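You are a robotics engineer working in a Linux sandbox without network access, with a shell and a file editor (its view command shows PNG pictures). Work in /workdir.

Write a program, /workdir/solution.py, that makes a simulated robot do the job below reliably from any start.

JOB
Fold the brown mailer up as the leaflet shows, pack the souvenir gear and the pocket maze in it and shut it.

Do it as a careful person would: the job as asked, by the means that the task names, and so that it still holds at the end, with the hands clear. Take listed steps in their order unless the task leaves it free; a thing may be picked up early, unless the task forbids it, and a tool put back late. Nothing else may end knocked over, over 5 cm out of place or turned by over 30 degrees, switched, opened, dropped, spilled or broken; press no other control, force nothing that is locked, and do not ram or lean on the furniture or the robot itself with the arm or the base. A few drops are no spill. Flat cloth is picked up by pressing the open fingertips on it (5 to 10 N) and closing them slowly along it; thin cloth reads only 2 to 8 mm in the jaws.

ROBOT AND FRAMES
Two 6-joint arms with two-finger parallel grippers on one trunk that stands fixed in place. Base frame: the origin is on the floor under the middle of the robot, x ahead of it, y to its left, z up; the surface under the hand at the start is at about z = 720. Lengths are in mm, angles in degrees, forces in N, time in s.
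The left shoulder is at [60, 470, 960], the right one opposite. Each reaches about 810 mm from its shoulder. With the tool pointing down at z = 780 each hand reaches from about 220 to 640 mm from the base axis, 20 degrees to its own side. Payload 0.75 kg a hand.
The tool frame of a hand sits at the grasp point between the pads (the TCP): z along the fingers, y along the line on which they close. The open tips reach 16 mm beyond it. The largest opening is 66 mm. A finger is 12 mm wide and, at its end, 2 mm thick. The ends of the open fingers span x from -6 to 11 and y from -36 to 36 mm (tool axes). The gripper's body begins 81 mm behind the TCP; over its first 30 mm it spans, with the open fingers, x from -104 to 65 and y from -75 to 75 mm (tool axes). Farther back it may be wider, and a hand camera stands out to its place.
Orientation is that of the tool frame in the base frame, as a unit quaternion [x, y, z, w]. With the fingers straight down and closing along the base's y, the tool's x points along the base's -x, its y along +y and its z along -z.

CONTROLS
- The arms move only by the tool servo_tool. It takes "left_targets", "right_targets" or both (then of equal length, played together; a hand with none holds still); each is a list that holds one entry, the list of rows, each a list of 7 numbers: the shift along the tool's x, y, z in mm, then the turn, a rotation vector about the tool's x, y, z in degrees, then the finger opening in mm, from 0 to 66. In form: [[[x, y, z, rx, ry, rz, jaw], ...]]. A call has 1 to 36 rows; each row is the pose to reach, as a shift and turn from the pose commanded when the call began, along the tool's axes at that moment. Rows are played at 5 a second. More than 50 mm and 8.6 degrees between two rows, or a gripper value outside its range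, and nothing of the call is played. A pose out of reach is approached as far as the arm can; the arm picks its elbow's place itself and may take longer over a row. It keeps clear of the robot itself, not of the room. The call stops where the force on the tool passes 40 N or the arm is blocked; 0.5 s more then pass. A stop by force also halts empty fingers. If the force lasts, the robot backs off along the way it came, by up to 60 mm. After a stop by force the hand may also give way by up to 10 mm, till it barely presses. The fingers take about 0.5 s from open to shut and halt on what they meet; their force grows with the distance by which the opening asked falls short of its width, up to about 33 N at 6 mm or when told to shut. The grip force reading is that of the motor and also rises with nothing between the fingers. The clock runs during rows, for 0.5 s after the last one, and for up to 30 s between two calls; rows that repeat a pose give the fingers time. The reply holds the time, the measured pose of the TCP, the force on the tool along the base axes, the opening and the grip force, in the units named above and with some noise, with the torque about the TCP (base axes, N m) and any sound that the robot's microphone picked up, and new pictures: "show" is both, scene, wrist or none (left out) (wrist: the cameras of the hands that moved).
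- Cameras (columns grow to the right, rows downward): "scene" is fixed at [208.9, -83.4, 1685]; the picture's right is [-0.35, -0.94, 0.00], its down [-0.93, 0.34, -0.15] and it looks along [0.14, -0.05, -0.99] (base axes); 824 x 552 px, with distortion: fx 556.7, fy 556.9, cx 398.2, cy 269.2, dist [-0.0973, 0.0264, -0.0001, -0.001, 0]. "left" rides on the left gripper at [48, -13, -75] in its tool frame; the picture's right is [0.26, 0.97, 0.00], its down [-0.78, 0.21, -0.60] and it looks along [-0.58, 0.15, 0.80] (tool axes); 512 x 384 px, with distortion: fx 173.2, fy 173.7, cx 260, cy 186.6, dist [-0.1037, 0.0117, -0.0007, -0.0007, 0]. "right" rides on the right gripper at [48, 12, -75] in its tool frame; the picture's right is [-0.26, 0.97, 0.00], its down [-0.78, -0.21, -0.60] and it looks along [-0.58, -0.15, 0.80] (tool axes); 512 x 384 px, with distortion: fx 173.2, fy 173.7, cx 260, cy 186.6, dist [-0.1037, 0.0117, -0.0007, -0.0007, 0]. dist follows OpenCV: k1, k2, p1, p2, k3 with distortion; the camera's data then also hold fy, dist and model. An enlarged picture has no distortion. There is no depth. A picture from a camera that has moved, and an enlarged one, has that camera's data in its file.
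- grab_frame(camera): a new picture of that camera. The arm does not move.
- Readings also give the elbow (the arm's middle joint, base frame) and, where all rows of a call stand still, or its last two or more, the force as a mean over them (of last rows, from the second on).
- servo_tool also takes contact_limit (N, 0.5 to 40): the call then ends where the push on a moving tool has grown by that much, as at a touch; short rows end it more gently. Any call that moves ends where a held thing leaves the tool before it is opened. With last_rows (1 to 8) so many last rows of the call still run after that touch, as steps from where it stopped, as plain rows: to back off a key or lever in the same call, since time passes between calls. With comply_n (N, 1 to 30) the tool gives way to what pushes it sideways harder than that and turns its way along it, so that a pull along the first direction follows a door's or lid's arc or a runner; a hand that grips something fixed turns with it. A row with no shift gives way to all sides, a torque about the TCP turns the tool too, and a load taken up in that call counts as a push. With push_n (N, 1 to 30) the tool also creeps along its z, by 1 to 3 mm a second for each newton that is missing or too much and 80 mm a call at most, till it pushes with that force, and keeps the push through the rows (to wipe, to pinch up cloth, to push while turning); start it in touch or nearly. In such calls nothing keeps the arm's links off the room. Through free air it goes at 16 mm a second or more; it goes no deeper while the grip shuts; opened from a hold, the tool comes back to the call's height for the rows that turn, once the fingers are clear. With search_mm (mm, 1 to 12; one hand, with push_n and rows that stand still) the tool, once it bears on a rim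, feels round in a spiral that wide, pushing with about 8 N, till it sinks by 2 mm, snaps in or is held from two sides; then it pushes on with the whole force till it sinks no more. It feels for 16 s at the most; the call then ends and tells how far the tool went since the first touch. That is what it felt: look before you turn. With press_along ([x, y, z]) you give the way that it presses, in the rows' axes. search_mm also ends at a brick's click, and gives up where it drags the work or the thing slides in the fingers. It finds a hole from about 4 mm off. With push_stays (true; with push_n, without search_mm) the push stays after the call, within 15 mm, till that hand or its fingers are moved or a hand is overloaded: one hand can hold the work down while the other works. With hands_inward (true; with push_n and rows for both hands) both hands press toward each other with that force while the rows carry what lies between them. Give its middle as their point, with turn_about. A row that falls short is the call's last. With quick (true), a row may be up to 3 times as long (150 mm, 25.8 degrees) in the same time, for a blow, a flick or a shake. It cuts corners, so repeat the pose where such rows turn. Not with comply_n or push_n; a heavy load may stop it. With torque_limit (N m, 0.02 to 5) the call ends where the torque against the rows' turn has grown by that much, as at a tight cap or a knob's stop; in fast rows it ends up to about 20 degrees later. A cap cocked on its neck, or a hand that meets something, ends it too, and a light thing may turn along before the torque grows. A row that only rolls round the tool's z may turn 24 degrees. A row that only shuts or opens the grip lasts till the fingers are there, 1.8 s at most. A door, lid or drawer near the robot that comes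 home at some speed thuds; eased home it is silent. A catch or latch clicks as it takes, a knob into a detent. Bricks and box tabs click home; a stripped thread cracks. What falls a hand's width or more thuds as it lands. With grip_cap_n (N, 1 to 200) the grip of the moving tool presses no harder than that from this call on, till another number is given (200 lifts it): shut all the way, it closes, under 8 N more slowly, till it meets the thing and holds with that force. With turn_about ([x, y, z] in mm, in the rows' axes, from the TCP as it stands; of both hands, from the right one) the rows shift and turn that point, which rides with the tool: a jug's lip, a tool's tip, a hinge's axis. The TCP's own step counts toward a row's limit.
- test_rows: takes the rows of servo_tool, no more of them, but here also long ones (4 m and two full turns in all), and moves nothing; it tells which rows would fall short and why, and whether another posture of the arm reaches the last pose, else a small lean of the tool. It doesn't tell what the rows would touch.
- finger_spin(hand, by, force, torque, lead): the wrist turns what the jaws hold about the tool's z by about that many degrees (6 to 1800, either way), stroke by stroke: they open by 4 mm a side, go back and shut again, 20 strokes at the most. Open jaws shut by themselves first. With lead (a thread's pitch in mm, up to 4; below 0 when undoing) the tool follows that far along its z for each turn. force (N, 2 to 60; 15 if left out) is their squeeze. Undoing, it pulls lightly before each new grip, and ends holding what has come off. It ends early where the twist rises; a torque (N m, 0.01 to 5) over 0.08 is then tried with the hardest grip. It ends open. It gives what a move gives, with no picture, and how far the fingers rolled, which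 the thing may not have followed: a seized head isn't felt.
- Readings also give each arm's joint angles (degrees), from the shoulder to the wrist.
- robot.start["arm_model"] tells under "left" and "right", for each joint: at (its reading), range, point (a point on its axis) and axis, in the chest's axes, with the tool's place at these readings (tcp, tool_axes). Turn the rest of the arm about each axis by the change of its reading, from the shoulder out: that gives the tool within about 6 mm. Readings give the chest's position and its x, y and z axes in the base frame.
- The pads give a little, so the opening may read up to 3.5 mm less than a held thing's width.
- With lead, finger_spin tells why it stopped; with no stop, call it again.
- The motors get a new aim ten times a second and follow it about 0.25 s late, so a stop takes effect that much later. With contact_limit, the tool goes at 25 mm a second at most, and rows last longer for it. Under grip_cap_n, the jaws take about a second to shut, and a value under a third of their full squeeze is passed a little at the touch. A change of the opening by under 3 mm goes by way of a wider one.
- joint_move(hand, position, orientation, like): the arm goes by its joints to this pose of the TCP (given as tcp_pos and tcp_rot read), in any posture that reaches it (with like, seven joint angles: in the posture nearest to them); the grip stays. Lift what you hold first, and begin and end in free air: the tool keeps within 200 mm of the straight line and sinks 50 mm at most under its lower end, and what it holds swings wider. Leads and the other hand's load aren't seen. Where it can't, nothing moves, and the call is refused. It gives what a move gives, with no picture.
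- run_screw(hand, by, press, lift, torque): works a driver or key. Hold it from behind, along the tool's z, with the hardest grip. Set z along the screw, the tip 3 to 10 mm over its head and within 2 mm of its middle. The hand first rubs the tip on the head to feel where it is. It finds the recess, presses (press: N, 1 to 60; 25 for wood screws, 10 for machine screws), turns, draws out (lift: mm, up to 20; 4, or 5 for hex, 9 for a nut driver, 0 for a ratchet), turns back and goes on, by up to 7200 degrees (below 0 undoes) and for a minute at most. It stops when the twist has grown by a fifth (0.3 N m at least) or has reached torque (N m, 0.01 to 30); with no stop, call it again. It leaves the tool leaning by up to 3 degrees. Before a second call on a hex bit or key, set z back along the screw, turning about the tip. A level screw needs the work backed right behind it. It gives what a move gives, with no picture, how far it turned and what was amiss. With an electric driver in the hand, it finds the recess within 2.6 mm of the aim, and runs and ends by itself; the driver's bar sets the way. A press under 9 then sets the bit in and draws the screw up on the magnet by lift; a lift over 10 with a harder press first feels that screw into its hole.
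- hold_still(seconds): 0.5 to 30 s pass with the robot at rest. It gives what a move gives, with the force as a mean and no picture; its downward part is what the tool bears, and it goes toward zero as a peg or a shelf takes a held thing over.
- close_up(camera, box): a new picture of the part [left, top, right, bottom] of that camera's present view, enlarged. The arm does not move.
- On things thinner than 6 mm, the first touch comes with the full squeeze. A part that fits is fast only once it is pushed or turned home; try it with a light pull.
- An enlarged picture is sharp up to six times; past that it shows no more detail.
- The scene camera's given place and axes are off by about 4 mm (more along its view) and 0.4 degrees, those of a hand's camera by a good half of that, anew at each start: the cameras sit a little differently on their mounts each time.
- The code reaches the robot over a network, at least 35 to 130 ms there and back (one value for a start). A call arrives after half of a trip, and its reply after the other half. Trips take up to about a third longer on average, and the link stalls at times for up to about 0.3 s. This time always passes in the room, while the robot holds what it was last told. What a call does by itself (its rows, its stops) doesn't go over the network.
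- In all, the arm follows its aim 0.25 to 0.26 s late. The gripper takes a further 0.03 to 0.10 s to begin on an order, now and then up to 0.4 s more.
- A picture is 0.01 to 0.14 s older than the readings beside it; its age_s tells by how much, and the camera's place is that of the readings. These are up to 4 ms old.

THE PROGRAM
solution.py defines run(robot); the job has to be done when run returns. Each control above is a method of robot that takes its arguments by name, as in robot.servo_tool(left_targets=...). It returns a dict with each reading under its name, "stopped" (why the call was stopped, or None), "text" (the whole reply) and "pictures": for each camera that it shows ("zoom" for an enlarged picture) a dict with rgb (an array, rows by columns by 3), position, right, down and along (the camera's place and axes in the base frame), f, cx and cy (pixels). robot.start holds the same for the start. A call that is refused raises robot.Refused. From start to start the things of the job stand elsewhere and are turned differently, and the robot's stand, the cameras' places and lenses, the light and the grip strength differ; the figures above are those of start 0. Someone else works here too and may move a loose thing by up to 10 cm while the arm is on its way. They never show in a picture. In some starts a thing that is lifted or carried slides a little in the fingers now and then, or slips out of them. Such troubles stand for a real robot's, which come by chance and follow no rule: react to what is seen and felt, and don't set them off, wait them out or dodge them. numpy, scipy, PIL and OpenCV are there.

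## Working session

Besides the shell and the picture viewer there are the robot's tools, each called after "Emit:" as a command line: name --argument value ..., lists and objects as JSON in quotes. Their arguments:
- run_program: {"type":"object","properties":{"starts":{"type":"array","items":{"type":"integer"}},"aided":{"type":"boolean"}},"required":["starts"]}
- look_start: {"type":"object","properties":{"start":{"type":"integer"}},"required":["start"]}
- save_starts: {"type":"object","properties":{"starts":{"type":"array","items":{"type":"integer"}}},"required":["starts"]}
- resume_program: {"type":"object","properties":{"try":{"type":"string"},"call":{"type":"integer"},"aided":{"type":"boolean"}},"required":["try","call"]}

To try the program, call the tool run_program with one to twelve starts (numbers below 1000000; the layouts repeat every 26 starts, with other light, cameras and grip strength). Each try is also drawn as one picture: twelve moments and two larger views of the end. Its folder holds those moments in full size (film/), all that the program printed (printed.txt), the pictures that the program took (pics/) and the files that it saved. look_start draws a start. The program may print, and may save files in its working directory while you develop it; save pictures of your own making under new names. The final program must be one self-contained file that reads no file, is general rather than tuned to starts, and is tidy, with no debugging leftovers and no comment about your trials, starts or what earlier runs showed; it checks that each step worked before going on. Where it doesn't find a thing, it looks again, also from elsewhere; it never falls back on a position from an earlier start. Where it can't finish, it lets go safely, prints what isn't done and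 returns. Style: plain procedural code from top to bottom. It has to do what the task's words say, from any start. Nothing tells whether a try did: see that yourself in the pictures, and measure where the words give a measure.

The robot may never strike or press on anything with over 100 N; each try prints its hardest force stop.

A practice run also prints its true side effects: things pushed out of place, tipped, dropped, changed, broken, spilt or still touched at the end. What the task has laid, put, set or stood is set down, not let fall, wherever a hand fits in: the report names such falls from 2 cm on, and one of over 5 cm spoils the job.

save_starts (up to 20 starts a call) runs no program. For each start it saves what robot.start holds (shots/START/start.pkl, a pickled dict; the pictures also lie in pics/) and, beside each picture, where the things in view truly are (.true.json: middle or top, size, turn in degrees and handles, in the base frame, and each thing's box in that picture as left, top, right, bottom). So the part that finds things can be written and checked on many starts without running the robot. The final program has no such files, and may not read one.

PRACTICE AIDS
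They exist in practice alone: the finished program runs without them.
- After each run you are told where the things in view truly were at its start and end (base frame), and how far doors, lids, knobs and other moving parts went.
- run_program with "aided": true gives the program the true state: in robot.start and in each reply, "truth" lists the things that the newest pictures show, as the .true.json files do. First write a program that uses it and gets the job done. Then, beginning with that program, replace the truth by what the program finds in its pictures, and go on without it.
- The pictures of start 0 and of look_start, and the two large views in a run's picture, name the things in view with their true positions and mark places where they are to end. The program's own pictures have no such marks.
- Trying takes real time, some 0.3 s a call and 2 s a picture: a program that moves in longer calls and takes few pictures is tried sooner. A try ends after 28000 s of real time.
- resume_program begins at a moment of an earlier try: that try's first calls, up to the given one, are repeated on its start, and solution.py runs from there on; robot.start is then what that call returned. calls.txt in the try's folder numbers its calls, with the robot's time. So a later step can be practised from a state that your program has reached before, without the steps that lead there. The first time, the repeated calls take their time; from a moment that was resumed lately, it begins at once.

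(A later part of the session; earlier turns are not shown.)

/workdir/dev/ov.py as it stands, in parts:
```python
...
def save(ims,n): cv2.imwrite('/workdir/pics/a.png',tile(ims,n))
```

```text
Done.

start 115: the program ran to its end; ended at 1166 s after 565 calls; force stops 0; side effects: none; picture: runs/081_start115/film.png
truly, at the start (base frame, mm): brown mailer middle [365.0, 141.0, 721.0], turned -97.0 degrees; souvenir gear middle [373.0, -141.0, 728.0], turned 166.0 degrees; brown mailer inside top [369.0, 141.0, 723.0], turned -97.0 degrees; pocket maze middle [608.0, -125.0, 728.0], turned -67.0 degrees; brown mailer right inner wall middle [343.0, -41.0, 721.0], turned to 0.0 degrees (shut 90.0, open 0.0); brown mailer right wall top middle [347.0, -9.0, 721.0], turned to 0.0 degrees (shut 90.0, open 0.0); brown mailer left outer wall middle [379.0, 258.0, 721.0], turned to -0.0 degrees (shut 90.0, open 0.0); brown mailer right outer wall middle [351.0, 24.0, 721.0], turned to -0.0 degrees (shut 90.0, open 0.0); brown mailer left wall top middle [383.0, 291.0, 721.0], turned to 0.0 degrees (shut 90.0, open 0.0); brown mailer left front ear middle [298.0, 258.0, 721.0], turned to -0.0 degrees (shut 90.0, open 0.0); brown mailer left back ear middle [458.0, 239.0, 721.0], turned to 0.0 degrees (shut 90.0, open 0.0); brown mailer front wall middle [284.0, 151.0, 721.0], turned to 0.0 degrees (shut 90.0, open 0.0); brown mailer back wall middle [447.0, 131.0, 721.0], turned to -0.0 degrees (shut 90.0, open 0.0); brown mailer right back ear middle [432.0, 24.0, 721.0], turned to 0.0 degrees (shut 90.0, open 0.0); brown mailer left inner wall middle [387.0, 323.0, 721.0], turned to 0.0 degrees (shut 90.0, open 0.0); brown mailer right front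 ear middle [272.0, 44.0, 721.0], turned to -0.0 degrees (shut 90.0, open 0.0)
truly, at the end (base frame, mm): brown mailer left wall top middle [341.0, 122.0, 781.0], turned to 83.1 degrees (shut 90.0, open 0.0); brown mailer left outer wall middle [340.0, 126.0, 751.0], turned to 89.6 degrees (shut 90.0, open 0.0); brown mailer left inner wall middle [341.0, 119.0, 752.0], turned to 96.2 degrees (shut 90.0, open 0.0); brown mailer left lid wing middle [342.0, 113.0, 757.0], turned to 93.8 degrees (shut 90.0, open 0.0); brown mailer right wall top middle [352.0, -48.0, 781.0], turned to 82.9 degrees (shut 90.0, open 0.0); brown mailer lid middle [347.0, 37.0, 778.0], turned to 91.3 degrees (shut 90.0, open 0.0); brown mailer right outer wall middle [353.0, -51.0, 751.0], turned to 89.6 degrees (shut 90.0, open 0.0); brown mailer right inner wall middle [352.0, -44.0, 752.0], turned to 96.3 degrees (shut 90.0, open 0.0); brown mailer front wall middle [294.0, 34.0, 751.0], turned to 89.0 degrees (shut 90.0, open 0.0); brown mailer tuck flap middle [297.0, 34.0, 750.0], turned to 88.3 degrees (shut 90.0, open 0.0); purple plug middle [450.0, 568.0, 728.0], turned -90.0 degrees; purple lead middle [343.0, 605.0, 723.0]
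truly, parts that move: brown mailer right inner wall turns from 90 (shut) to 0 (open) degrees: 0 at the start, 0 to 108.2 on the way, 96.3 at the end; brown mailer right wall top turns from 90 (shut) to 0 (open) degrees: 0 at the start, 0 to 82.9 on the way, 82.9 at the end; brown mailer left outer wall turns from 90 (shut) to 0 (open) degrees: -0 at the start, -0.3 to 90.5 on the way, 89.6 at the end; brown mailer right outer wall turns from 90 (shut) to 0 (open) degrees: -0 at the start, -0.2 to 90.5 on the way, 89.6 at the end; brown mailer left wall top turns from 90 (shut) to 0 (open) degrees: 0 at the start, 0 to 94.6 on the way, 83.1 at the end; brown mailer left front ear turns from 90 (shut) to 0 (open) degrees: -0 at the start, -21.7 to 140.3 on the way, 89.4 at the end; brown mailer left back ear turns from 90 (shut) to 0 (open) degrees: 0 at the start, -16.3 to 139 on the way, 89.5 at the end; brown mailer front wall turns from 90 (shut) to 0 (open) degrees: 0 at the start, 0 to 144.2 on the way, 89 at the end
Done.

start 116: the program ran to its end; ended at 1236 s after 596 calls; force stops 0; side effects: none; picture: runs/081_start116/film.png
truly, at the start (base frame, mm): brown mailer middle [352.0, -6.0, 721.0], turned -56.0 degrees; souvenir gear middle [374.0, -241.0, 728.0], turned 115.0 degrees; brown mailer inside top [355.0, -3.0, 723.0], turned -56.0 degrees; pocket maze middle [529.0, -222.0, 728.0], turned -76.0 degrees; brown mailer back wall middle [420.0, 40.0, 721.0], turned to -0.0 degrees (shut 90.0, open 0.0); brown mailer left outer wall middle [286.0, 92.0, 721.0], turned to -0.0 degrees (shut 90.0, open 0.0); brown mailer left back ear middle [358.0, 129.0, 721.0], turned to 0.0 degrees (shut 90.0, open 0.0); brown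 mailer left wall top middle [267.0, 120.0, 721.0], turned to 0.0 degrees (shut 90.0, open 0.0); brown mailer front wall middle [284.0, -51.0, 721.0], turned to 0.0 degrees (shut 90.0, open 0.0); brown mailer left front ear middle [225.0, 39.0, 721.0], turned to -0.0 degrees (shut 90.0, open 0.0); brown mailer left inner wall middle [249.0, 146.0, 721.0], turned to 0.0 degrees (shut 90.0, open 0.0); brown mailer lid middle [486.0, 85.0, 721.0], turned to -0.0 degrees (shut 90.0, open 0.0); brown mailer left lid wing middle [432.0, 167.0, 721.0], turned to 0.0 degrees (shut 90.0, open 0.0); brown mailer right back ear middle [479.0, -50.0, 721.0], turned to 0.0 degrees (shut 90.0, open 0.0); brown mailer right outer wall middle [418.0, -103.0, 721.0], turned to -0.0 degrees (shut 90.0, open 0.0); brown mailer right front ear middle [345.0, -140.0, 721.0], turned to -0.0 degrees (shut 90.0, open 0.0)
truly, at the end (base frame, mm): brown mailer left wall top middle [342.0, 131.0, 781.0], turned to 82.9 degrees (shut 90.0, open 0.0); brown mailer left outer wall middle [341.0, 134.0, 751.0], turned to 89.6 degrees (shut 90.0, open 0.0); brown mailer left inner wall middle [342.0, 127.0, 752.0], turned to 96.4 degrees (shut 90.0, open 0.0); brown mailer left lid wing middle [343.0, 121.0, 757.0], turned to 93.9 degrees (shut 90.0, open 0.0); purple lead middle [343.0, 505.0, 723.0]; purple plug middle [450.0, 468.0, 728.0], turned -90.0 degrees; brown mailer right wall top middle [355.0, -39.0, 781.0], turned to 84.6 degrees (shut 90.0, open 0.0); brown mailer lid middle [349.0, 46.0, 778.0], turned to 91.3 degrees (shut 90.0, open 0.0); brown mailer right outer wall middle [356.0, -43.0, 751.0], turned to 89.5 degrees (shut 90.0, open 0.0); brown mailer tuck flap middle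 [299.0, 42.0, 750.0], turned to 88.3 degrees (shut 90.0, open 0.0); brown mailer front wall middle [296.0, 41.0, 751.0], turned to 89.0 degrees (shut 90.0, open 0.0); brown mailer right inner wall middle [355.0, -36.0, 752.0], turned to 94.6 degrees (shut 90.0, open 0.0); brown mailer back wall middle [400.0, 50.0, 751.0], turned to 91.3 degrees (shut 90.0, open 0.0); purple plug middle [450.0, 542.0, 728.0], turned -90.0 degrees
truly, parts that move: brown mailer back wall turns from 90 (shut) to 0 (open) degrees: -0 at the start, -0.1 to 143.1 on the way, 91.3 at the end; brown mailer left outer wall turns from 90 (shut) to 0 (open) degrees: -0 at the start, -0.2 to 90.8 on the way, 89.6 at the end; brown mailer left back ear turns from 90 (shut) to 0 (open) degrees: 0 at the start, -16.2 to 136.7 on the way, 89.5 at the end; brown mailer left wall top turns from 90 (shut) to 0 (open) degrees: 0 at the start, 0 to 91.7 on the way, 82.9 at the end; brown mailer front wall turns from 90 (shut) to 0 (open) degrees: 0 at the start, 0 to 143.2 on the way, 89 at the end; brown mailer left front ear turns from 90 (shut) to 0 (open) degrees: -0 at the start, -18.8 to 140.9 on the way, 89.5 at the end; brown mailer left inner wall turns from 90 (shut) to 0 (open) degrees: 0 at the start, 0 to 108.5 on the way, 96.4 at the end; brown mailer lid turns from 90 (shut) to 0 (open) degrees: -0 at the start, -2.6 to 91.4 on the way, 91.3 at the end
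Done.

start 117: the program ran to its end; ended at 1315 s after 644 calls; force stops 0; side effects: none; picture: runs/081_start117/film.png
truly, at the start (base frame, mm): brown mailer middle [369.0, 113.0, 722.0], turned -69.0 degrees; souvenir gear middle [355.0, -179.0, 728.0], turned 82.0 degrees; brown mailer inside top [373.0, 114.0, 723.0], turned -69.0 degrees; pocket maze middle [478.0, -154.0, 728.0], turned -95.0 degrees; brown mailer left outer wall middle [327.0, 223.0, 722.0], turned to -0.0 degrees (shut 90.0, open 0.0); brown mailer left back ear middle [406.0, 243.0, 722.0], turned to -0.0 degrees (shut 90.0, open 0.0); brown mailer left wall top middle [315.0, 254.0, 722.0], turned to -0.0 degrees (shut 90.0, open 0.0); brown mailer back wall middle [446.0, 142.0, 722.0], turned to -0.0 degrees (shut 90.0, open 0.0); brown mailer left inner wall middle [303.0, 284.0, 722.0], turned to -0.0 degrees (shut 90.0, open 0.0); brown mailer left front ear middle [255.0, 185.0, 722.0], turned to -0.0 degrees (shut 90.0, open 0.0); brown mailer left lid wing middle [486.0, 263.0, 722.0], turned to -0.0 degrees (shut 90.0, open 0.0); brown mailer front wall middle [293.0, 84.0, 722.0], turned to -0.0 degrees (shut 90.0, open 0.0); brown mailer lid middle [521.0, 171.0, 722.0], turned to 0.0 degrees (shut 90.0, open 0.0); brown mailer right front ear middle [332.0, -17.0, 722.0], turned to -0.0 degrees (shut 90.0, open 0.0); brown mailer right back ear middle [483.0, 41.0, 722.0], turned to -0.0 degrees (shut 90.0, open 0.0); brown mailer right inner wall middle [435.0, -58.0, 722.0], turned to -0.0 degrees (shut 90.0, open 0.0)
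truly, at the end (base frame, mm): brown mailer left wall top middle [336.0, 133.0, 781.0], turned to 82.2 degrees (shut 90.0, open 0.0); brown mailer left outer wall middle [336.0, 136.0, 751.0], turned to 89.6 degrees (shut 90.0, open 0.0); brown mailer left inner wall middle [336.0, 129.0, 752.0], turned to 97.1 degrees (shut 90.0, open 0.0); brown mailer left lid wing middle [338.0, 123.0, 757.0], turned to 94.0 degrees (shut 90.0, open 0.0); brown mailer lid middle [344.0, 48.0, 778.0], turned to 91.3 degrees (shut 90.0, open 0.0); purple plug middle [400.0, 518.0, 728.0], turned -90.0 degrees; brown mailer right wall top middle [351.0, -37.0, 781.0], turned to 82.2 degrees (shut 90.0, open 0.0); brown mailer right outer wall middle [352.0, -40.0, 751.0], turned to 89.6 degrees (shut 90.0, open 0.0); brown mailer back wall middle [395.0, 52.0, 751.0], turned to 91.3 degrees (shut 90.0, open 0.0); brown mailer tuck flap middle [294.0, 43.0, 750.0], turned to 88.3 degrees (shut 90.0, open 0.0); brown mailer front wall middle [291.0, 43.0, 751.0], turned to 89.0 degrees (shut 90.0, open 0.0); brown mailer right inner wall middle [351.0, -33.0, 752.0], turned to 97.0 degrees (shut 90.0, open 0.0); purple lead middle [293.0, 555.0, 723.0]; purple plug middle [400.0, 592.0, 728.0], turned -90.0 degrees
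truly, parts that move: brown mailer left outer wall turns from 90 (shut) to 0 (open) degrees: -0 at the start, -0.2 to 90.5 on the way, 89.6 at the end; brown mailer left back ear turns from 90 (shut) to 0 (open) degrees: -0 at the start, -17.8 to 139.4 on the way, 89.5 at the end; brown mailer left wall top turns from 90 (shut) to 0 (open) degrees: -0 at the start, -0 to 91.8 on the way, 82.2 at the end; brown mailer back wall turns from 90 (shut) to 0 (open) degrees: -0 at the start, -0.1 to 143.5 on the way, 91.3 at the end; brown mailer left inner wall turns from 90 (shut) to 0 (open) degrees: -0 at the start, -0 to 108.7 on the way, 97.1 at the end; brown mailer left front ear turns from 90 (shut) to 0 (open) degrees: -0 at the start, -17 to 140.3 on the way, 89.5 at the end; brown mailer left lid wing turns from 90 (shut) to 0 (open) degrees: -0 at the start, -0 to 160.2 on the way, 94 at the end; brown mailer front wall turns from 90 (shut) to 0 (open) degrees: -0 at the start, -0 to 142.6 on the way, 89 at the end
Done.

start 118: the program ran to its end; ended at 1190 s after 569 calls; force stops 0; side effects: none; picture: runs/081_start118/film.png
truly, at the start (base frame, mm): brown mailer middle [366.0, 133.0, 721.0], turned -96.0 degrees; souvenir gear middle [350.0, -147.0, 728.0], turned 4.0 degrees; brown mailer inside top [370.0, 132.0, 723.0], turned -96.0 degrees; pocket maze middle [614.0, -109.0, 728.0], turned -152.0 degrees; brown mailer left outer wall middle [378.0, 250.0, 721.0], turned to -0.0 degrees (shut 90.0, open 0.0); brown mailer back wall middle [448.0, 124.0, 721.0], turned to -0.0 degrees (shut 90.0, open 0.0); brown mailer left back ear middle [457.0, 232.0, 721.0], turned to 0.0 degrees (shut 90.0, open 0.0); brown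 mailer left wall top middle [381.0, 283.0, 721.0], turned to 0.0 degrees (shut 90.0, open 0.0); brown mailer front wall middle [285.0, 141.0, 721.0], turned to 0.0 degrees (shut 90.0, open 0.0); brown mailer left front ear middle [297.0, 248.0, 721.0], turned to -0.0 degrees (shut 90.0, open 0.0); brown mailer left inner wall middle [384.0, 315.0, 721.0], turned to 0.0 degrees (shut 90.0, open 0.0); brown mailer left lid wing middle [538.0, 214.0, 721.0], turned to 0.0 degrees (shut 90.0, open 0.0); brown mailer lid middle [528.0, 116.0, 721.0], turned to -0.0 degrees (shut 90.0, open 0.0); brown mailer right outer wall middle [354.0, 15.0, 721.0], turned to -0.0 degrees (shut 90.0, open 0.0); brown mailer right back ear middle [436.0, 17.0, 721.0], turned to 0.0 degrees (shut 90.0, open 0.0); brown mailer right front ear middle [275.0, 33.0, 721.0], turned to -0.0 degrees (shut 90.0, open 0.0)
truly, at the end (base frame, mm): brown mailer left wall top middle [339.0, 126.0, 781.0], turned to 83.2 degrees (shut 90.0, open 0.0); brown mailer left outer wall middle [339.0, 130.0, 751.0], turned to 89.6 degrees (shut 90.0, open 0.0); brown mailer left inner wall middle [339.0, 122.0, 752.0], turned to 96.0 degrees (shut 90.0, open 0.0); brown mailer left lid wing middle [341.0, 117.0, 757.0], turned to 93.3 degrees (shut 90.0, open 0.0); brown mailer right wall top middle [352.0, -44.0, 781.0], turned to 82.6 degrees (shut 90.0, open 0.0); brown mailer lid middle [346.0, 41.0, 778.0], turned to 91.3 degrees (shut 90.0, open 0.0); brown mailer right outer wall middle [352.0, -47.0, 751.0], turned to 89.6 degrees (shut 90.0, open 0.0); brown mailer right inner wall middle [352.0, -40.0, 752.0], turned to 96.6 degrees (shut 90.0, open 0.0); brown mailer tuck flap middle [296.0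, 37.0, 750.0], turned to 88.3 degrees (shut 90.0, open 0.0); brown mailer back wall middle [397.0, 45.0, 751.0], turned to 91.3 degrees (shut 90.0, open 0.0); brown mailer front wall middle [293.0, 37.0, 751.0], turned to 89.0 degrees (shut 90.0, open 0.0); purple plug middle [450.0, 568.0, 728.0], turned -90.0 degrees; purple lead middle [343.0, 605.0, 723.0]; purple plug middle [450.0, 642.0, 728.0], turned -90.0 degrees
truly, parts that move: brown mailer left outer wall turns from 90 (shut) to 0 (open) degrees: -0 at the start, -0.2 to 90.5 on the way, 89.6 at the end; brown mailer back wall turns from 90 (shut) to 0 (open) degrees: -0 at the start, -0.1 to 143.1 on the way, 91.3 at the end; brown mailer left back ear turns from 90 (shut) to 0 (open) degrees: 0 at the start, -16.4 to 138.3 on the way, 89.5 at the end; brown mailer left wall top turns from 90 (shut) to 0 (open) degrees: 0 at the start, 0 to 92 on the way, 83.2 at the end; brown mailer front wall turns from 90 (shut) to 0 (open) degrees: 0 at the start, 0 to 142.1 on the way, 89 at the end; brown mailer left front ear turns from 90 (shut) to 0 (open) degrees: -0 at the start, -15.2 to 139 on the way, 89.4 at the end; brown mailer left inner wall turns from 90 (shut) to 0 (open) degrees: 0 at the start, 0 to 108.8 on the way, 96 at the end; brown mailer left lid wing turns from 90 (shut) to 0 (open) degrees: 0 at the start, 0 to 159.7 on the way, 93.3 at the end
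Done.

start 119: the program ran to its end; ended at 1270 s after 602 calls; force stops 0; side effects: none; picture: runs/081_start119/film.png
truly, at the start (base frame, mm): brown mailer middle [349.0, 135.0, 721.0], turned -60.0 degrees; souvenir gear middle [346.0, -194.0, 728.0], turned 86.0 degrees; brown mailer inside top [352.0, 137.0, 723.0], turned -60.0 degrees; pocket maze middle [560.0, -167.0, 728.0], turned 8.0 degrees; brown mailer back wall middle [420.0, 176.0, 721.0], turned to -0.0 degrees (shut 90.0, open 0.0); brown mailer right inner wall middle [440.0, -24.0, 721.0], turned to 0.0 degrees (shut 90.0, open 0.0); brown mailer right wall top middle [424.0, 4.0, 721.0], turned to 0.0 degrees (shut 90.0, open 0.0); brown mailer left back ear middle [365.0, 268.0, 721.0], turned to 0.0 degrees (shut 90.0, open 0.0); brown mailer right back ear middle [472.0, 81.0, 721.0], turned to 0.0 degrees (shut 90.0, open 0.0); brown mailer lid middle [490.0, 216.0, 721.0], turned to -0.0 degrees (shut 90.0, open 0.0); brown mailer right front ear middle [333.0, 1.0, 721.0], turned to -0.0 degrees (shut 90.0, open 0.0); brown mailer left outer wall middle [290.0, 237.0, 721.0], turned to -0.0 degrees (shut 90.0, open 0.0); brown mailer right outer wall middle [408.0, 32.0, 721.0], turned to -0.0 degrees (shut 90.0, open 0.0); brown mailer front wall middle [278.0, 94.0, 721.0], turned to 0.0 degrees (shut 90.0, open 0.0); brown mailer left lid wing middle [441.0, 301.0, 721.0], turned to 0.0 degrees (shut 90.0, open 0.0); brown mailer right lid wing middle [539.0, 130.0, 721.0], turned to 0.0 degrees (shut 90.0, open 0.0)
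truly, at the end (base frame, mm): brown mailer left wall top middle [339.0, 127.0, 781.0], turned to 84.1 degrees (shut 90.0, open 0.0); brown mailer left outer wall middle [339.0, 130.0, 751.0], turned to 89.6 degrees (shut 90.0, open 0.0); brown mailer left inner wall middle [339.0, 123.0, 752.0], turned to 95.1 degrees (shut 90.0, open 0.0); brown mailer left lid wing middle [340.0, 117.0, 757.0], turned to 94.0 degrees (shut 90.0, open 0.0); brown mailer right wall top middle [346.0, -43.0, 781.0], turned to 82.7 degrees (shut 90.0, open 0.0); brown mailer lid middle [343.0, 42.0, 778.0], turned to 91.3 degrees (shut 90.0, open 0.0); purple plug middle [400.0, 518.0, 728.0], turned -90.0 degrees; brown mailer right outer wall middle [346.0, -47.0, 751.0], turned to 89.6 degrees (shut 90.0, open 0.0); brown mailer right inner wall middle [346.0, -39.0, 752.0], turned to 96.5 degrees (shut 90.0, open 0.0); brown mailer front wall middle [289.0, 40.0, 751.0], turned to 89.0 degrees (shut 90.0, open 0.0); brown mailer tuck flap middle [292.0, 40.0, 750.0], turned to 88.3 degrees (shut 90.0, open 0.0); brown mailer back wall middle [394.0, 44.0, 751.0], turned to 91.3 degrees (shut 90.0, open 0.0); purple lead middle [293.0, 555.0, 723.0]; purple plug middle [400.0, 592.0, 728.0], turned -90.0 degrees
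truly, parts that move: brown mailer back wall turns from 90 (shut) to 0 (open) degrees: -0 at the start, -0.1 to 143 on the way, 91.3 at the end; brown mailer right inner wall turns from 90 (shut) to 0 (open) degrees: 0 at the start, 0 to 108.9 on the way, 96.5 at the end; brown mailer right wall top turns from 90 (shut) to 0 (open) degrees: 0 at the start, 0 to 92 on the way, 82.7 at the end; brown mailer left back ear turns from 90 (shut) to 0 (open) degrees: 0 at the start, -15.9 to 137.4 on the way, 89.5 at the end; brown mailer right back ear turns from 90 (shut) to 0 (open) degrees: 0 at the start, -19 to 139.1 on the way, 89.5 at the end; brown mailer lid turns from 90 (shut) to 0 (open) degrees: -0 at the start, -2.8 to 91.3 on the way, 91.3 at the end; brown mailer right front ear turns from 90 (shut) to 0 (open) degrees: -0 at the start, -17.6 to 140.4 on the way, 89.5 at the end; brown mailer left outer wall turns from 90 (shut) to 0 (open) degrees: -0 at the start, -0.2 to 90.6 on the way, 89.6 at the end
Done.

start 120: the program ran to its end; ended at 1184 s after 569 calls; force stops 0; side effects: none; picture: runs/081_start120/film.png
truly, at the start (base frame, mm): brown mailer middle [320.0, 151.0, 721.0], turned -67.0 degrees; souvenir gear middle [257.0, -81.0, 728.0], turned 141.0 degrees; brown mailer inside top [323.0, 153.0, 723.0], turned -67.0 degrees; pocket maze middle [543.0, -23.0, 728.0], turned -137.0 degrees; brown mailer back wall middle [395.0, 184.0, 721.0], turned to -0.0 degrees (shut 90.0, open 0.0); brown mailer lid middle [469.0, 216.0, 721.0], turned to -0.0 degrees (shut 90.0, open 0.0); brown mailer left back ear middle [351.0, 282.0, 721.0], turned to 0.0 degrees (shut 90.0, open 0.0); brown mailer left lid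 wing middle [430.0, 306.0, 721.0], turned to 0.0 degrees (shut 90.0, open 0.0); brown mailer left outer wall middle [273.0, 259.0, 721.0], turned to -0.0 degrees (shut 90.0, open 0.0); brown mailer right back ear middle [437.0, 84.0, 721.0], turned to 0.0 degrees (shut 90.0, open 0.0); brown mailer tuck flap middle [539.0, 246.0, 721.0], turned to -0.0 degrees (shut 90.0, open 0.0); brown mailer right lid wing middle [508.0, 125.0, 721.0], turned to 0.0 degrees (shut 90.0, open 0.0); brown mailer left wall top middle [260.0, 289.0, 721.0], turned to 0.0 degrees (shut 90.0, open 0.0); brown mailer right inner wall middle [393.0, -17.0, 721.0], turned to 0.0 degrees (shut 90.0, open 0.0); brown mailer right wall top middle [380.0, 13.0, 721.0], turned to 0.0 degrees (shut 90.0, open 0.0); brown mailer right outer wall middle [367.0, 43.0, 721.0], turned to -0.0 degrees (shut 90.0, open 0.0)
truly, at the end (base frame, mm): brown mailer left wall top middle [338.0, 120.0, 781.0], turned to 82.9 degrees (shut 90.0, open 0.0); brown mailer left outer wall middle [338.0, 123.0, 751.0], turned to 89.6 degrees (shut 90.0, open 0.0); brown mailer left inner wall middle [338.0, 116.0, 752.0], turned to 96.4 degrees (shut 90.0, open 0.0); brown mailer left lid wing middle [340.0, 111.0, 757.0], turned to 93.1 degrees (shut 90.0, open 0.0); brown mailer right wall top middle [347.0, -50.0, 781.0], turned to 82.8 degrees (shut 90.0, open 0.0); brown mailer lid middle [343.0, 35.0, 778.0], turned to 91.3 degrees (shut 90.0, open 0.0); brown mailer right outer wall middle [347.0, -53.0, 751.0], turned to 89.6 degrees (shut 90.0, open 0.0); brown mailer right inner wall middle [346.0, -46.0, 752.0], turned to 96.4 degrees (shut 90.0, open 0.0); brown mailer front wall middle [289.0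, 32.0, 751.0], turned to 89.0 degrees (shut 90.0, open 0.0); brown mailer tuck flap middle [293.0, 33.0, 750.0], turned to 88.3 degrees (shut 90.0, open 0.0); brown mailer back wall middle [394.0, 38.0, 751.0], turned to 91.3 degrees (shut 90.0, open 0.0); purple plug middle [400.0, 568.0, 728.0], turned -90.0 degrees; purple lead middle [293.0, 605.0, 723.0]; purple plug middle [400.0, 642.0, 728.0], turned -90.0 degrees
truly, parts that move: brown mailer back wall turns from 90 (shut) to 0 (open) degrees: -0 at the start, -0.1 to 143.2 on the way, 91.3 at the end; brown mailer lid turns from 90 (shut) to 0 (open) degrees: -0 at the start, -2.7 to 91.3 on the way, 91.3 at the end; brown mailer left back ear turns from 90 (shut) to 0 (open) degrees: 0 at the start, -16.8 to 135.9 on the way, 89.5 at the end; brown mailer left lid wing turns from 90 (shut) to 0 (open) degrees: 0 at the start, 0 to 158.4 on the way, 93.1 at the end; brown mailer left outer wall turns from 90 (shut) to 0 (open) degrees: -0 at the start, -0.2 to 90.5 on the way, 89.6 at the end; brown mailer right back ear turns from 90 (shut) to 0 (open) degrees: 0 at the start, -19.6 to 136.8 on the way, 89.5 at the end; brown mailer tuck flap turns from 90 (shut) to 0 (open) degrees: -0 at the start, -0.3 to 122.2 on the way, 88.3 at the end; brown mailer right lid wing turns from 90 (shut) to 0 (open) degrees: 0 at the start, -1.9 to 159.5 on the way, 93 at the end
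Done.

start 121: the program ran to its end; ended at 1286 s after 625 calls; force stops 0; side effects: none; picture: runs/081_start121/film.png
truly, at the start (base frame, mm): brown mailer middle [264.0, 71.0, 721.0], turned -110.0 degrees; souvenir gear middle [220.0, -204.0, 728.0], turned -53.0 degrees; brown mailer inside top [268.0, 70.0, 723.0], turned -110.0 degrees; pocket maze middle [354.0, -204.0, 728.0], turned -16.0 degrees; brown mailer left back ear middle [377.0, 145.0, 721.0], turned to 0.0 degrees (shut 90.0, open 0.0); brown mailer back wall middle [341.0, 43.0, 721.0], turned to -0.0 degrees (shut 90.0, open 0.0); brown mailer left outer wall middle [304.0, 182.0, 721.0], turned to -0.0 degrees (shut 90.0, open 0.0); brown mailer left wall top middle [316.0, 213.0, 721.0], turned to 0.0 degrees (shut 90.0, open 0.0); brown mailer left lid wing middle [451.0, 108.0, 721.0], turned to 0.0 degrees (shut 90.0, open 0.0); brown mailer lid middle [417.0, 16.0, 721.0], turned to -0.0 degrees (shut 90.0, open 0.0); brown mailer right lid wing middle [383.0, -77.0, 721.0], turned to 0.0 degrees (shut 90.0, open 0.0); brown mailer left inner wall middle [327.0, 243.0, 721.0], turned to 0.0 degrees (shut 90.0, open 0.0); brown mailer left front ear middle [225.0, 200.0, 721.0], turned to -0.0 degrees (shut 90.0, open 0.0); brown mailer front wall middle [187.0, 99.0, 721.0], turned to 0.0 degrees (shut 90.0, open 0.0); brown mailer right back ear middle [303.0, -58.0, 721.0], turned to 0.0 degrees (shut 90.0, open 0.0); brown mailer right outer wall middle [224.0, -40.0, 721.0], turned to -0.0 degrees (shut 90.0, open 0.0)
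truly, at the end (base frame, mm): brown mailer middle [337.0, 33.0, 721.0], turned -86.0 degrees; brown mailer left wall top middle [331.0, 118.0, 781.0], turned to 83.1 degrees (shut 90.0, open 0.0); brown mailer left outer wall middle [330.0, 121.0, 751.0], turned to 89.6 degrees (shut 90.0, open 0.0); brown mailer left inner wall middle [331.0, 114.0, 752.0], turned to 96.2 degrees (shut 90.0, open 0.0); brown mailer left lid wing middle [332.0, 109.0, 757.0], turned to 93.2 degrees (shut 90.0, open 0.0); brown mailer right wall top middle [343.0, -52.0, 781.0], turned to 83.6 degrees (shut 90.0, open 0.0); purple lead middle [243.0, 505.0, 723.0]; brown mailer lid middle [337.0, 33.0, 778.0], turned to 91.3 degrees (shut 90.0, open 0.0); brown mailer right outer wall middle [343.0, -55.0, 751.0], turned to 89.6 degrees (shut 90.0, open 0.0); brown mailer right inner wall middle [343.0, -48.0, 752.0], turned to 95.6 degrees (shut 90.0, open 0.0); purple plug middle [350.0, 542.0, 728.0], turned -90.0 degrees; brown mailer tuck flap middle [287.0, 29.0, 750.0], turned to 88.3 degrees (shut 90.0, open 0.0); brown mailer front wall middle [284.0, 29.0, 751.0], turned to 89.0 degrees (shut 90.0, open 0.0); brown mailer back wall middle [388.0, 37.0, 751.0], turned to 91.3 degrees (shut 90.0, open 0.0); mailer leaflet middle [705.0, 115.0, 853.0], turned -91.0 degrees
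truly, parts that move: brown mailer left back ear turns from 90 (shut) to 0 (open) degrees: 0 at the start, -17.1 to 137.5 on the way, 89.5 at the end; brown mailer back wall turns from 90 (shut) to 0 (open) degrees: -0 at the start, -0.1 to 143.2 on the way, 91.3 at the end; brown mailer left outer wall turns from 90 (shut) to 0 (open) degrees: -0 at the start, -0.1 to 90.5 on the way, 89.6 at the end; brown mailer left wall top turns from 90 (shut) to 0 (open) degrees: 0 at the start, 0 to 93.6 on the way, 83.1 at the end; brown mailer left lid wing turns from 90 (shut) to 0 (open) degrees: 0 at the start, 0 to 158.7 on the way, 93.2 at the end; brown mailer lid turns from 90 (shut) to 0 (open) degrees: -0 at the start, -2.6 to 91.4 on the way, 91.3 at the end; brown mailer right lid wing turns from 90 (shut) to 0 (open) degrees: 0 at the start, -0.6 to 158.1 on the way, 92.9 at the end; brown mailer left inner wall turns from 90 (shut) to 0 (open) degrees: 0 at the start, 0 to 108.3 on the way, 96.2 at the end
Done.

start 122: the program ran to its end; ended at 1186 s after 580 calls; force stops 0; side effects: none; picture: runs/081_start122/film.png
truly, at the start (base frame, mm): brown mailer middle [353.0, 89.0, 721.0], turned -81.0 degrees; souvenir gear middle [325.0, -117.0, 731.0], turned -112.0 degrees; brown mailer inside top [357.0, 90.0, 723.0], turned -81.0 degrees; pocket maze middle [518.0, -125.0, 728.0], turned -178.0 degrees; brown mailer right inner wall middle [383.0, -92.0, 721.0], turned to 0.0 degrees (shut 90.0, open 0.0); brown mailer right wall top middle [378.0, -60.0, 721.0], turned to -0.0 degrees (shut 90.0, open 0.0); brown mailer right outer wall middle [372.0, -27.0, 721.0], turned to -0.0 degrees (shut 90.0, open 0.0); brown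 mailer left outer wall middle [334.0, 206.0, 721.0], turned to -0.0 degrees (shut 90.0, open 0.0); brown mailer right front ear middle [291.0, -30.0, 721.0], turned to -0.0 degrees (shut 90.0, open 0.0); brown mailer left front ear middle [257.0, 183.0, 721.0], turned to -0.0 degrees (shut 90.0, open 0.0); brown mailer left wall top middle [329.0, 238.0, 721.0], turned to 0.0 degrees (shut 90.0, open 0.0); brown mailer front wall middle [273.0, 76.0, 721.0], turned to 0.0 degrees (shut 90.0, open 0.0); brown mailer right back ear middle [450.0, -5.0, 721.0], turned to 0.0 degrees (shut 90.0, open 0.0); brown mailer left back ear middle [416.0, 208.0, 721.0], turned to 0.0 degrees (shut 90.0, open 0.0); brown mailer left inner wall middle [324.0, 270.0, 721.0], turned to 0.0 degrees (shut 90.0, open 0.0); brown mailer back wall middle [434.0, 102.0, 721.0], turned to -0.0 degrees (shut 90.0, open 0.0)
truly, at the end (base frame, mm): brown mailer left wall top middle [338.0, 127.0, 781.0], turned to 83.4 degrees (shut 90.0, open 0.0); brown mailer left outer wall middle [338.0, 130.0, 751.0], turned to 89.6 degrees (shut 90.0, open 0.0); brown mailer left inner wall middle [338.0, 123.0, 752.0], turned to 95.8 degrees (shut 90.0, open 0.0); brown mailer left lid wing middle [339.0, 117.0, 757.0], turned to 92.6 degrees (shut 90.0, open 0.0); brown mailer right wall top middle [349.0, -44.0, 781.0], turned to 83.4 degrees (shut 90.0, open 0.0); brown mailer lid middle [344.0, 42.0, 778.0], turned to 91.3 degrees (shut 90.0, open 0.0); brown mailer right outer wall middle [349.0, -47.0, 751.0], turned to 89.6 degrees (shut 90.0, open 0.0); brown mailer right inner wall middle [349.0, -40.0, 752.0], turned to 95.8 degrees (shut 90.0, open 0.0); brown mailer tuck flap middle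 [293.0, 38.0, 750.0], turned to 88.3 degrees (shut 90.0, open 0.0); brown mailer front wall middle [290.0, 38.0, 751.0], turned to 89.0 degrees (shut 90.0, open 0.0); brown mailer back wall middle [395.0, 45.0, 751.0], turned to 91.3 degrees (shut 90.0, open 0.0)
truly, parts that move: brown mailer right inner wall turns from 90 (shut) to 0 (open) degrees: 0 at the start, 0 to 109.8 on the way, 95.8 at the end; brown mailer right wall top turns from 90 (shut) to 0 (open) degrees: -0 at the start, -0 to 91.2 on the way, 83.4 at the end; brown mailer right outer wall turns from 90 (shut) to 0 (open) degrees: -0 at the start, -0.2 to 90.5 on the way, 89.6 at the end; brown mailer left outer wall turns from 90 (shut) to 0 (open) degrees: -0 at the start, -0.2 to 90.5 on the way, 89.6 at the end; brown mailer right front ear turns from 90 (shut) to 0 (open) degrees: -0 at the start, -15.2 to 140.7 on the way, 89.4 at the end; brown mailer left front ear turns from 90 (shut) to 0 (open) degrees: -0 at the start, -15.2 to 141.1 on the way, 89.4 at the end; brown mailer left wall top turns from 90 (shut) to 0 (open) degrees: 0 at the start, 0 to 93.8 on the way, 83.4 at the end; brown mailer front wall turns from 90 (shut) to 0 (open) degrees: 0 at the start, 0 to 142.1 on the way, 89 at the end
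Done.

start 123: the program ran to its end; ended at 1183 s after 561 calls; force stops 0; side effects: none; picture: runs/081_start123/film.png
truly, at the start (base frame, mm): brown mailer middle [348.0, 142.0, 722.0], turned -77.0 degrees; souvenir gear middle [343.0, -168.0, 728.0], turned -166.0 degrees; brown mailer inside top [352.0, 143.0, 723.0], turned -77.0 degrees; pocket maze middle [489.0, -111.0, 728.0], turned 15.0 degrees; brown mailer right inner wall middle [390.0, -36.0, 722.0], turned to -0.0 degrees (shut 90.0, open 0.0); brown mailer left back ear middle [403.0, 266.0, 722.0], turned to -0.0 degrees (shut 90.0, open 0.0); brown mailer left outer wall middle [322.0, 257.0, 722.0], turned to -0.0 degrees (shut 90.0, open 0.0); brown mailer back wall middle [428.0, 161.0, 722.0], turned to -0.0 degrees (shut 90.0, open 0.0); brown mailer right wall top middle [383.0, -4.0, 722.0], turned to -0.0 degrees (shut 90.0, open 0.0); brown mailer left wall top middle [314.0, 289.0, 722.0], turned to -0.0 degrees (shut 90.0, open 0.0); brown mailer left front ear middle [245.0, 229.0, 722.0], turned to -0.0 degrees (shut 90.0, open 0.0); brown mailer left inner wall middle [307.0, 321.0, 722.0], turned to -0.0 degrees (shut 90.0, open 0.0); brown mailer front wall middle [269.0, 124.0, 722.0], turned to -0.0 degrees (shut 90.0, open 0.0); brown mailer left lid wing middle [485.0, 275.0, 722.0], turned to -0.0 degrees (shut 90.0, open 0.0); brown mailer right outer wall middle [375.0, 28.0, 722.0], turned to -0.0 degrees (shut 90.0, open 0.0); brown mailer lid middle [507.0, 179.0, 722.0], turned to 0.0 degrees (shut 90.0, open 0.0)
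truly, at the end (base frame, mm): brown mailer middle [347.0, 39.0, 721.0], turned -87.0 degrees; brown mailer left wall top middle [343.0, 124.0, 781.0], turned to 82.9 degrees (shut 90.0, open 0.0); brown mailer left outer wall middle [342.0, 128.0, 751.0], turned to 89.6 degrees (shut 90.0, open 0.0); brown mailer left inner wall middle [343.0, 121.0, 752.0], turned to 96.3 degrees (shut 90.0, open 0.0); brown mailer left lid wing middle [344.0, 116.0, 757.0], turned to 91.9 degrees (shut 90.0, open 0.0); purple plug middle [450.0, 468.0, 728.0], turned -90.0 degrees; purple lead middle [343.0, 505.0, 723.0]; brown mailer right wall top middle [352.0, -46.0, 781.0], turned to 82.6 degrees (shut 90.0, open 0.0); brown mailer lid middle [348.0, 39.0, 778.0], turned to 91.3 degrees (shut 90.0, open 0.0); brown mailer right outer wall middle [352.0, -49.0, 751.0], turned to 89.6 degrees (shut 90.0, open 0.0); brown mailer right inner wall middle [352.0, -42.0, 752.0], turned to 96.6 degrees (shut 90.0, open 0.0); brown mailer right lid wing middle [353.0, -37.0, 757.0], turned to 92.1 degrees (shut 90.0, open 0.0); brown mailer front wall middle [294.0, 36.0, 751.0], turned to 89.0 degrees (shut 90.0, open 0.0); brown mailer tuck flap middle [298.0, 37.0, 750.0], turned to 88.3 degrees (shut 90.0, open 0.0); brown mailer back wall middle [399.0, 42.0, 751.0], turned to 91.3 degrees (shut 90.0, open 0.0); purple plug middle [450.0, 542.0, 728.0], turned -90.0 degrees
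truly, parts that move: brown mailer right inner wall turns from 90 (shut) to 0 (open) degrees: -0 at the start, -0.1 to 108.9 on the way, 96.6 at the end; brown mailer left back ear turns from 90 (shut) to 0 (open) degrees: -0 at the start, -17.2 to 136.6 on the way, 89.5 at the end; brown mailer left outer wall turns from 90 (shut) to 0 (open) degrees: -0 at the start, -0.1 to 90.5 on the way, 89.6 at the end; brown mailer back wall turns from 90 (shut) to 0 (open) degrees: -0 at the start, -0.2 to 143.3 on the way, 91.3 at the end; brown mailer right wall top turns from 90 (shut) to 0 (open) degrees: -0 at the start, -0 to 92.2 on the way, 82.6 at the end; brown mailer left wall top turns from 90 (shut) to 0 (open) degrees: -0 at the start, -0.8 to 94.3 on the way, 82.9 at the end; brown mailer left front ear turns from 90 (shut) to 0 (open) degrees: -0 at the start, -13.3 to 138.2 on the way, 89.4 at the end; brown mailer left inner wall turns from 90 (shut) to 0 (open) degrees: -0 at the start, -0 to 108.1 on the way, 96.3 at the end
Done.
```

View /workdir/runs/081_start117/film.png

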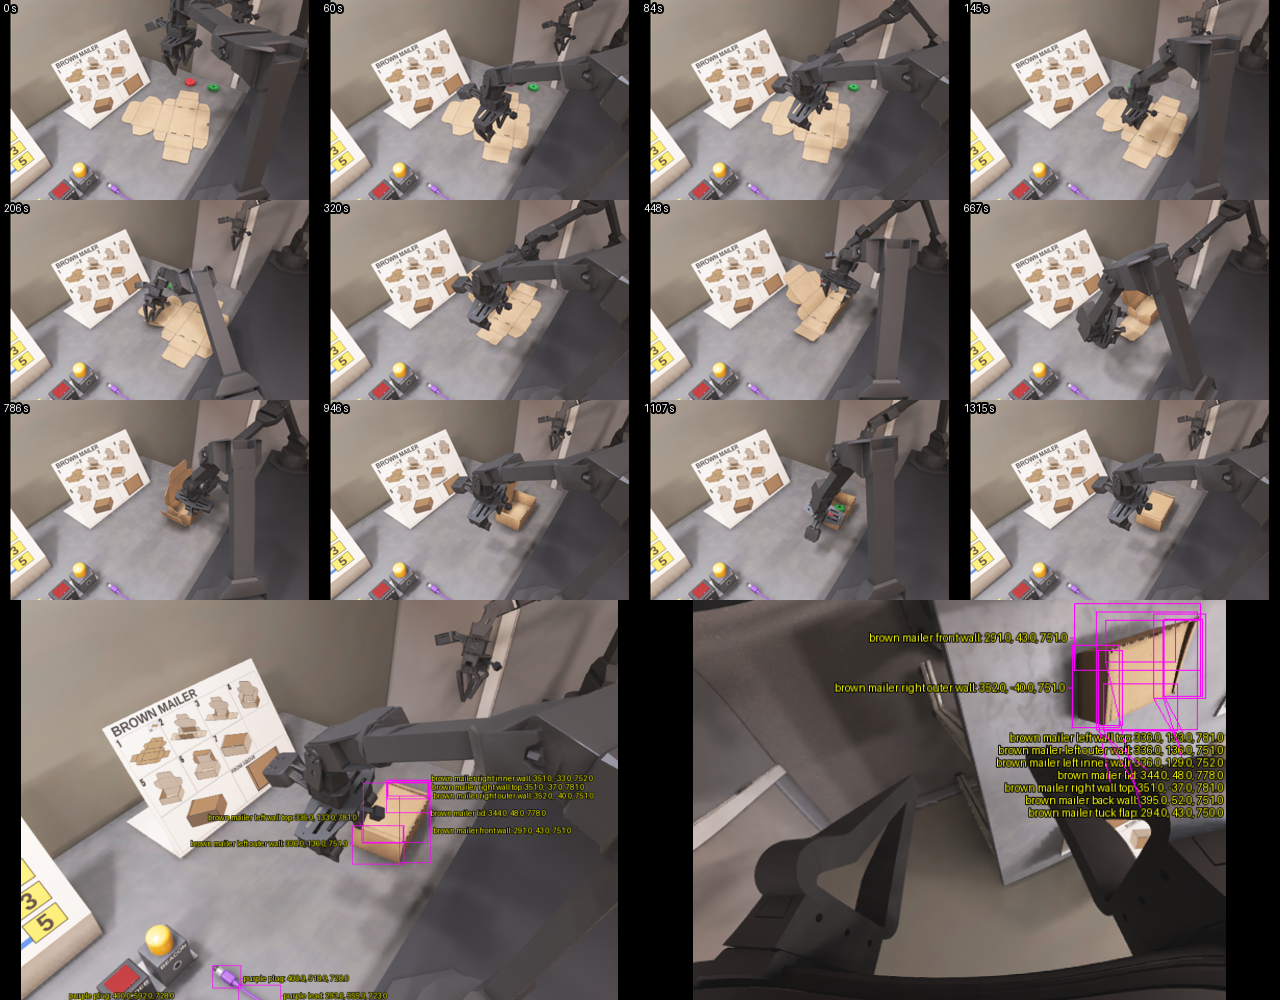

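```bash
cd /workdir; ls runs/081_start117 runs/081_start117/film; ls runs/081_start117/pics | grep png | tail -32 | tr '\n' ' '; cat runs/081_start1*/printed.txt | sort | uniq -c
```

```text
runs/081_start117:
calls.txt
film
film.png
pics
printed.txt
solution.py

runs/081_start117/film:
00_0s.png
01_60s.png
02_84s.png
03_145s.png
04_206s.png
05_320s.png
06_448s.png
07_667s.png
08_786s.png
09_946s.png
10_1107s.png
11_1315s.png
467_right.png 474_left.png 492_left.png 500_left.png 510_right.png 512_right.png 526_right.png 527_right.png 530_scene.png 532_right.png 534_right.png 546_right.png 548_right.png 563_right.png 565_right.png 567_right.png 577_right.png 579_right.png 592_right.png 594_right.png 596_left.png 602_right.png 614_right.png 630_right.png 634_right.png 641_left.png 657_left.png 659_left.png 667_left.png 669_left.png 687_left.png 697_left.png      12 Done.
```

```bash
cd /workdir; cat > dev/sheet.py <<'E'
import sys, glob, os, numpy as np
from PIL import Image, ImageDraw
runs = sorted(glob.glob(f'/workdir/runs/{sys.argv[1]}_start*'))
W, H = 256, 192
sheet = Image.new('RGB', (W * 6, H * ((len(runs) + 2) // 3)))
for i, r in enumerate(runs):
    right = sorted(glob.glob(r + '/pics/*_right.png')); left = sorted(glob.glob(r + '/pics/*_left.png'))
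    for k, f in enumerate((right[-2], left[-1])):
        im = Image.open(f).convert('RGB').crop((96, 20, 416, 260)).resize((W, H))
        ImageDraw.Draw(im).text((3, 3), r.split('start')[-1] + (' packed', ' shut')[k], fill=(255, 255, 0))
        sheet.paste(im, ((i % 3 * 2 + k) * W, i // 3 * H))
sheet.save(f'/workdir/dev/sheet_{sys.argv[1]}.png')
E
python dev/sheet.py 081
```

```text
(no output)
```

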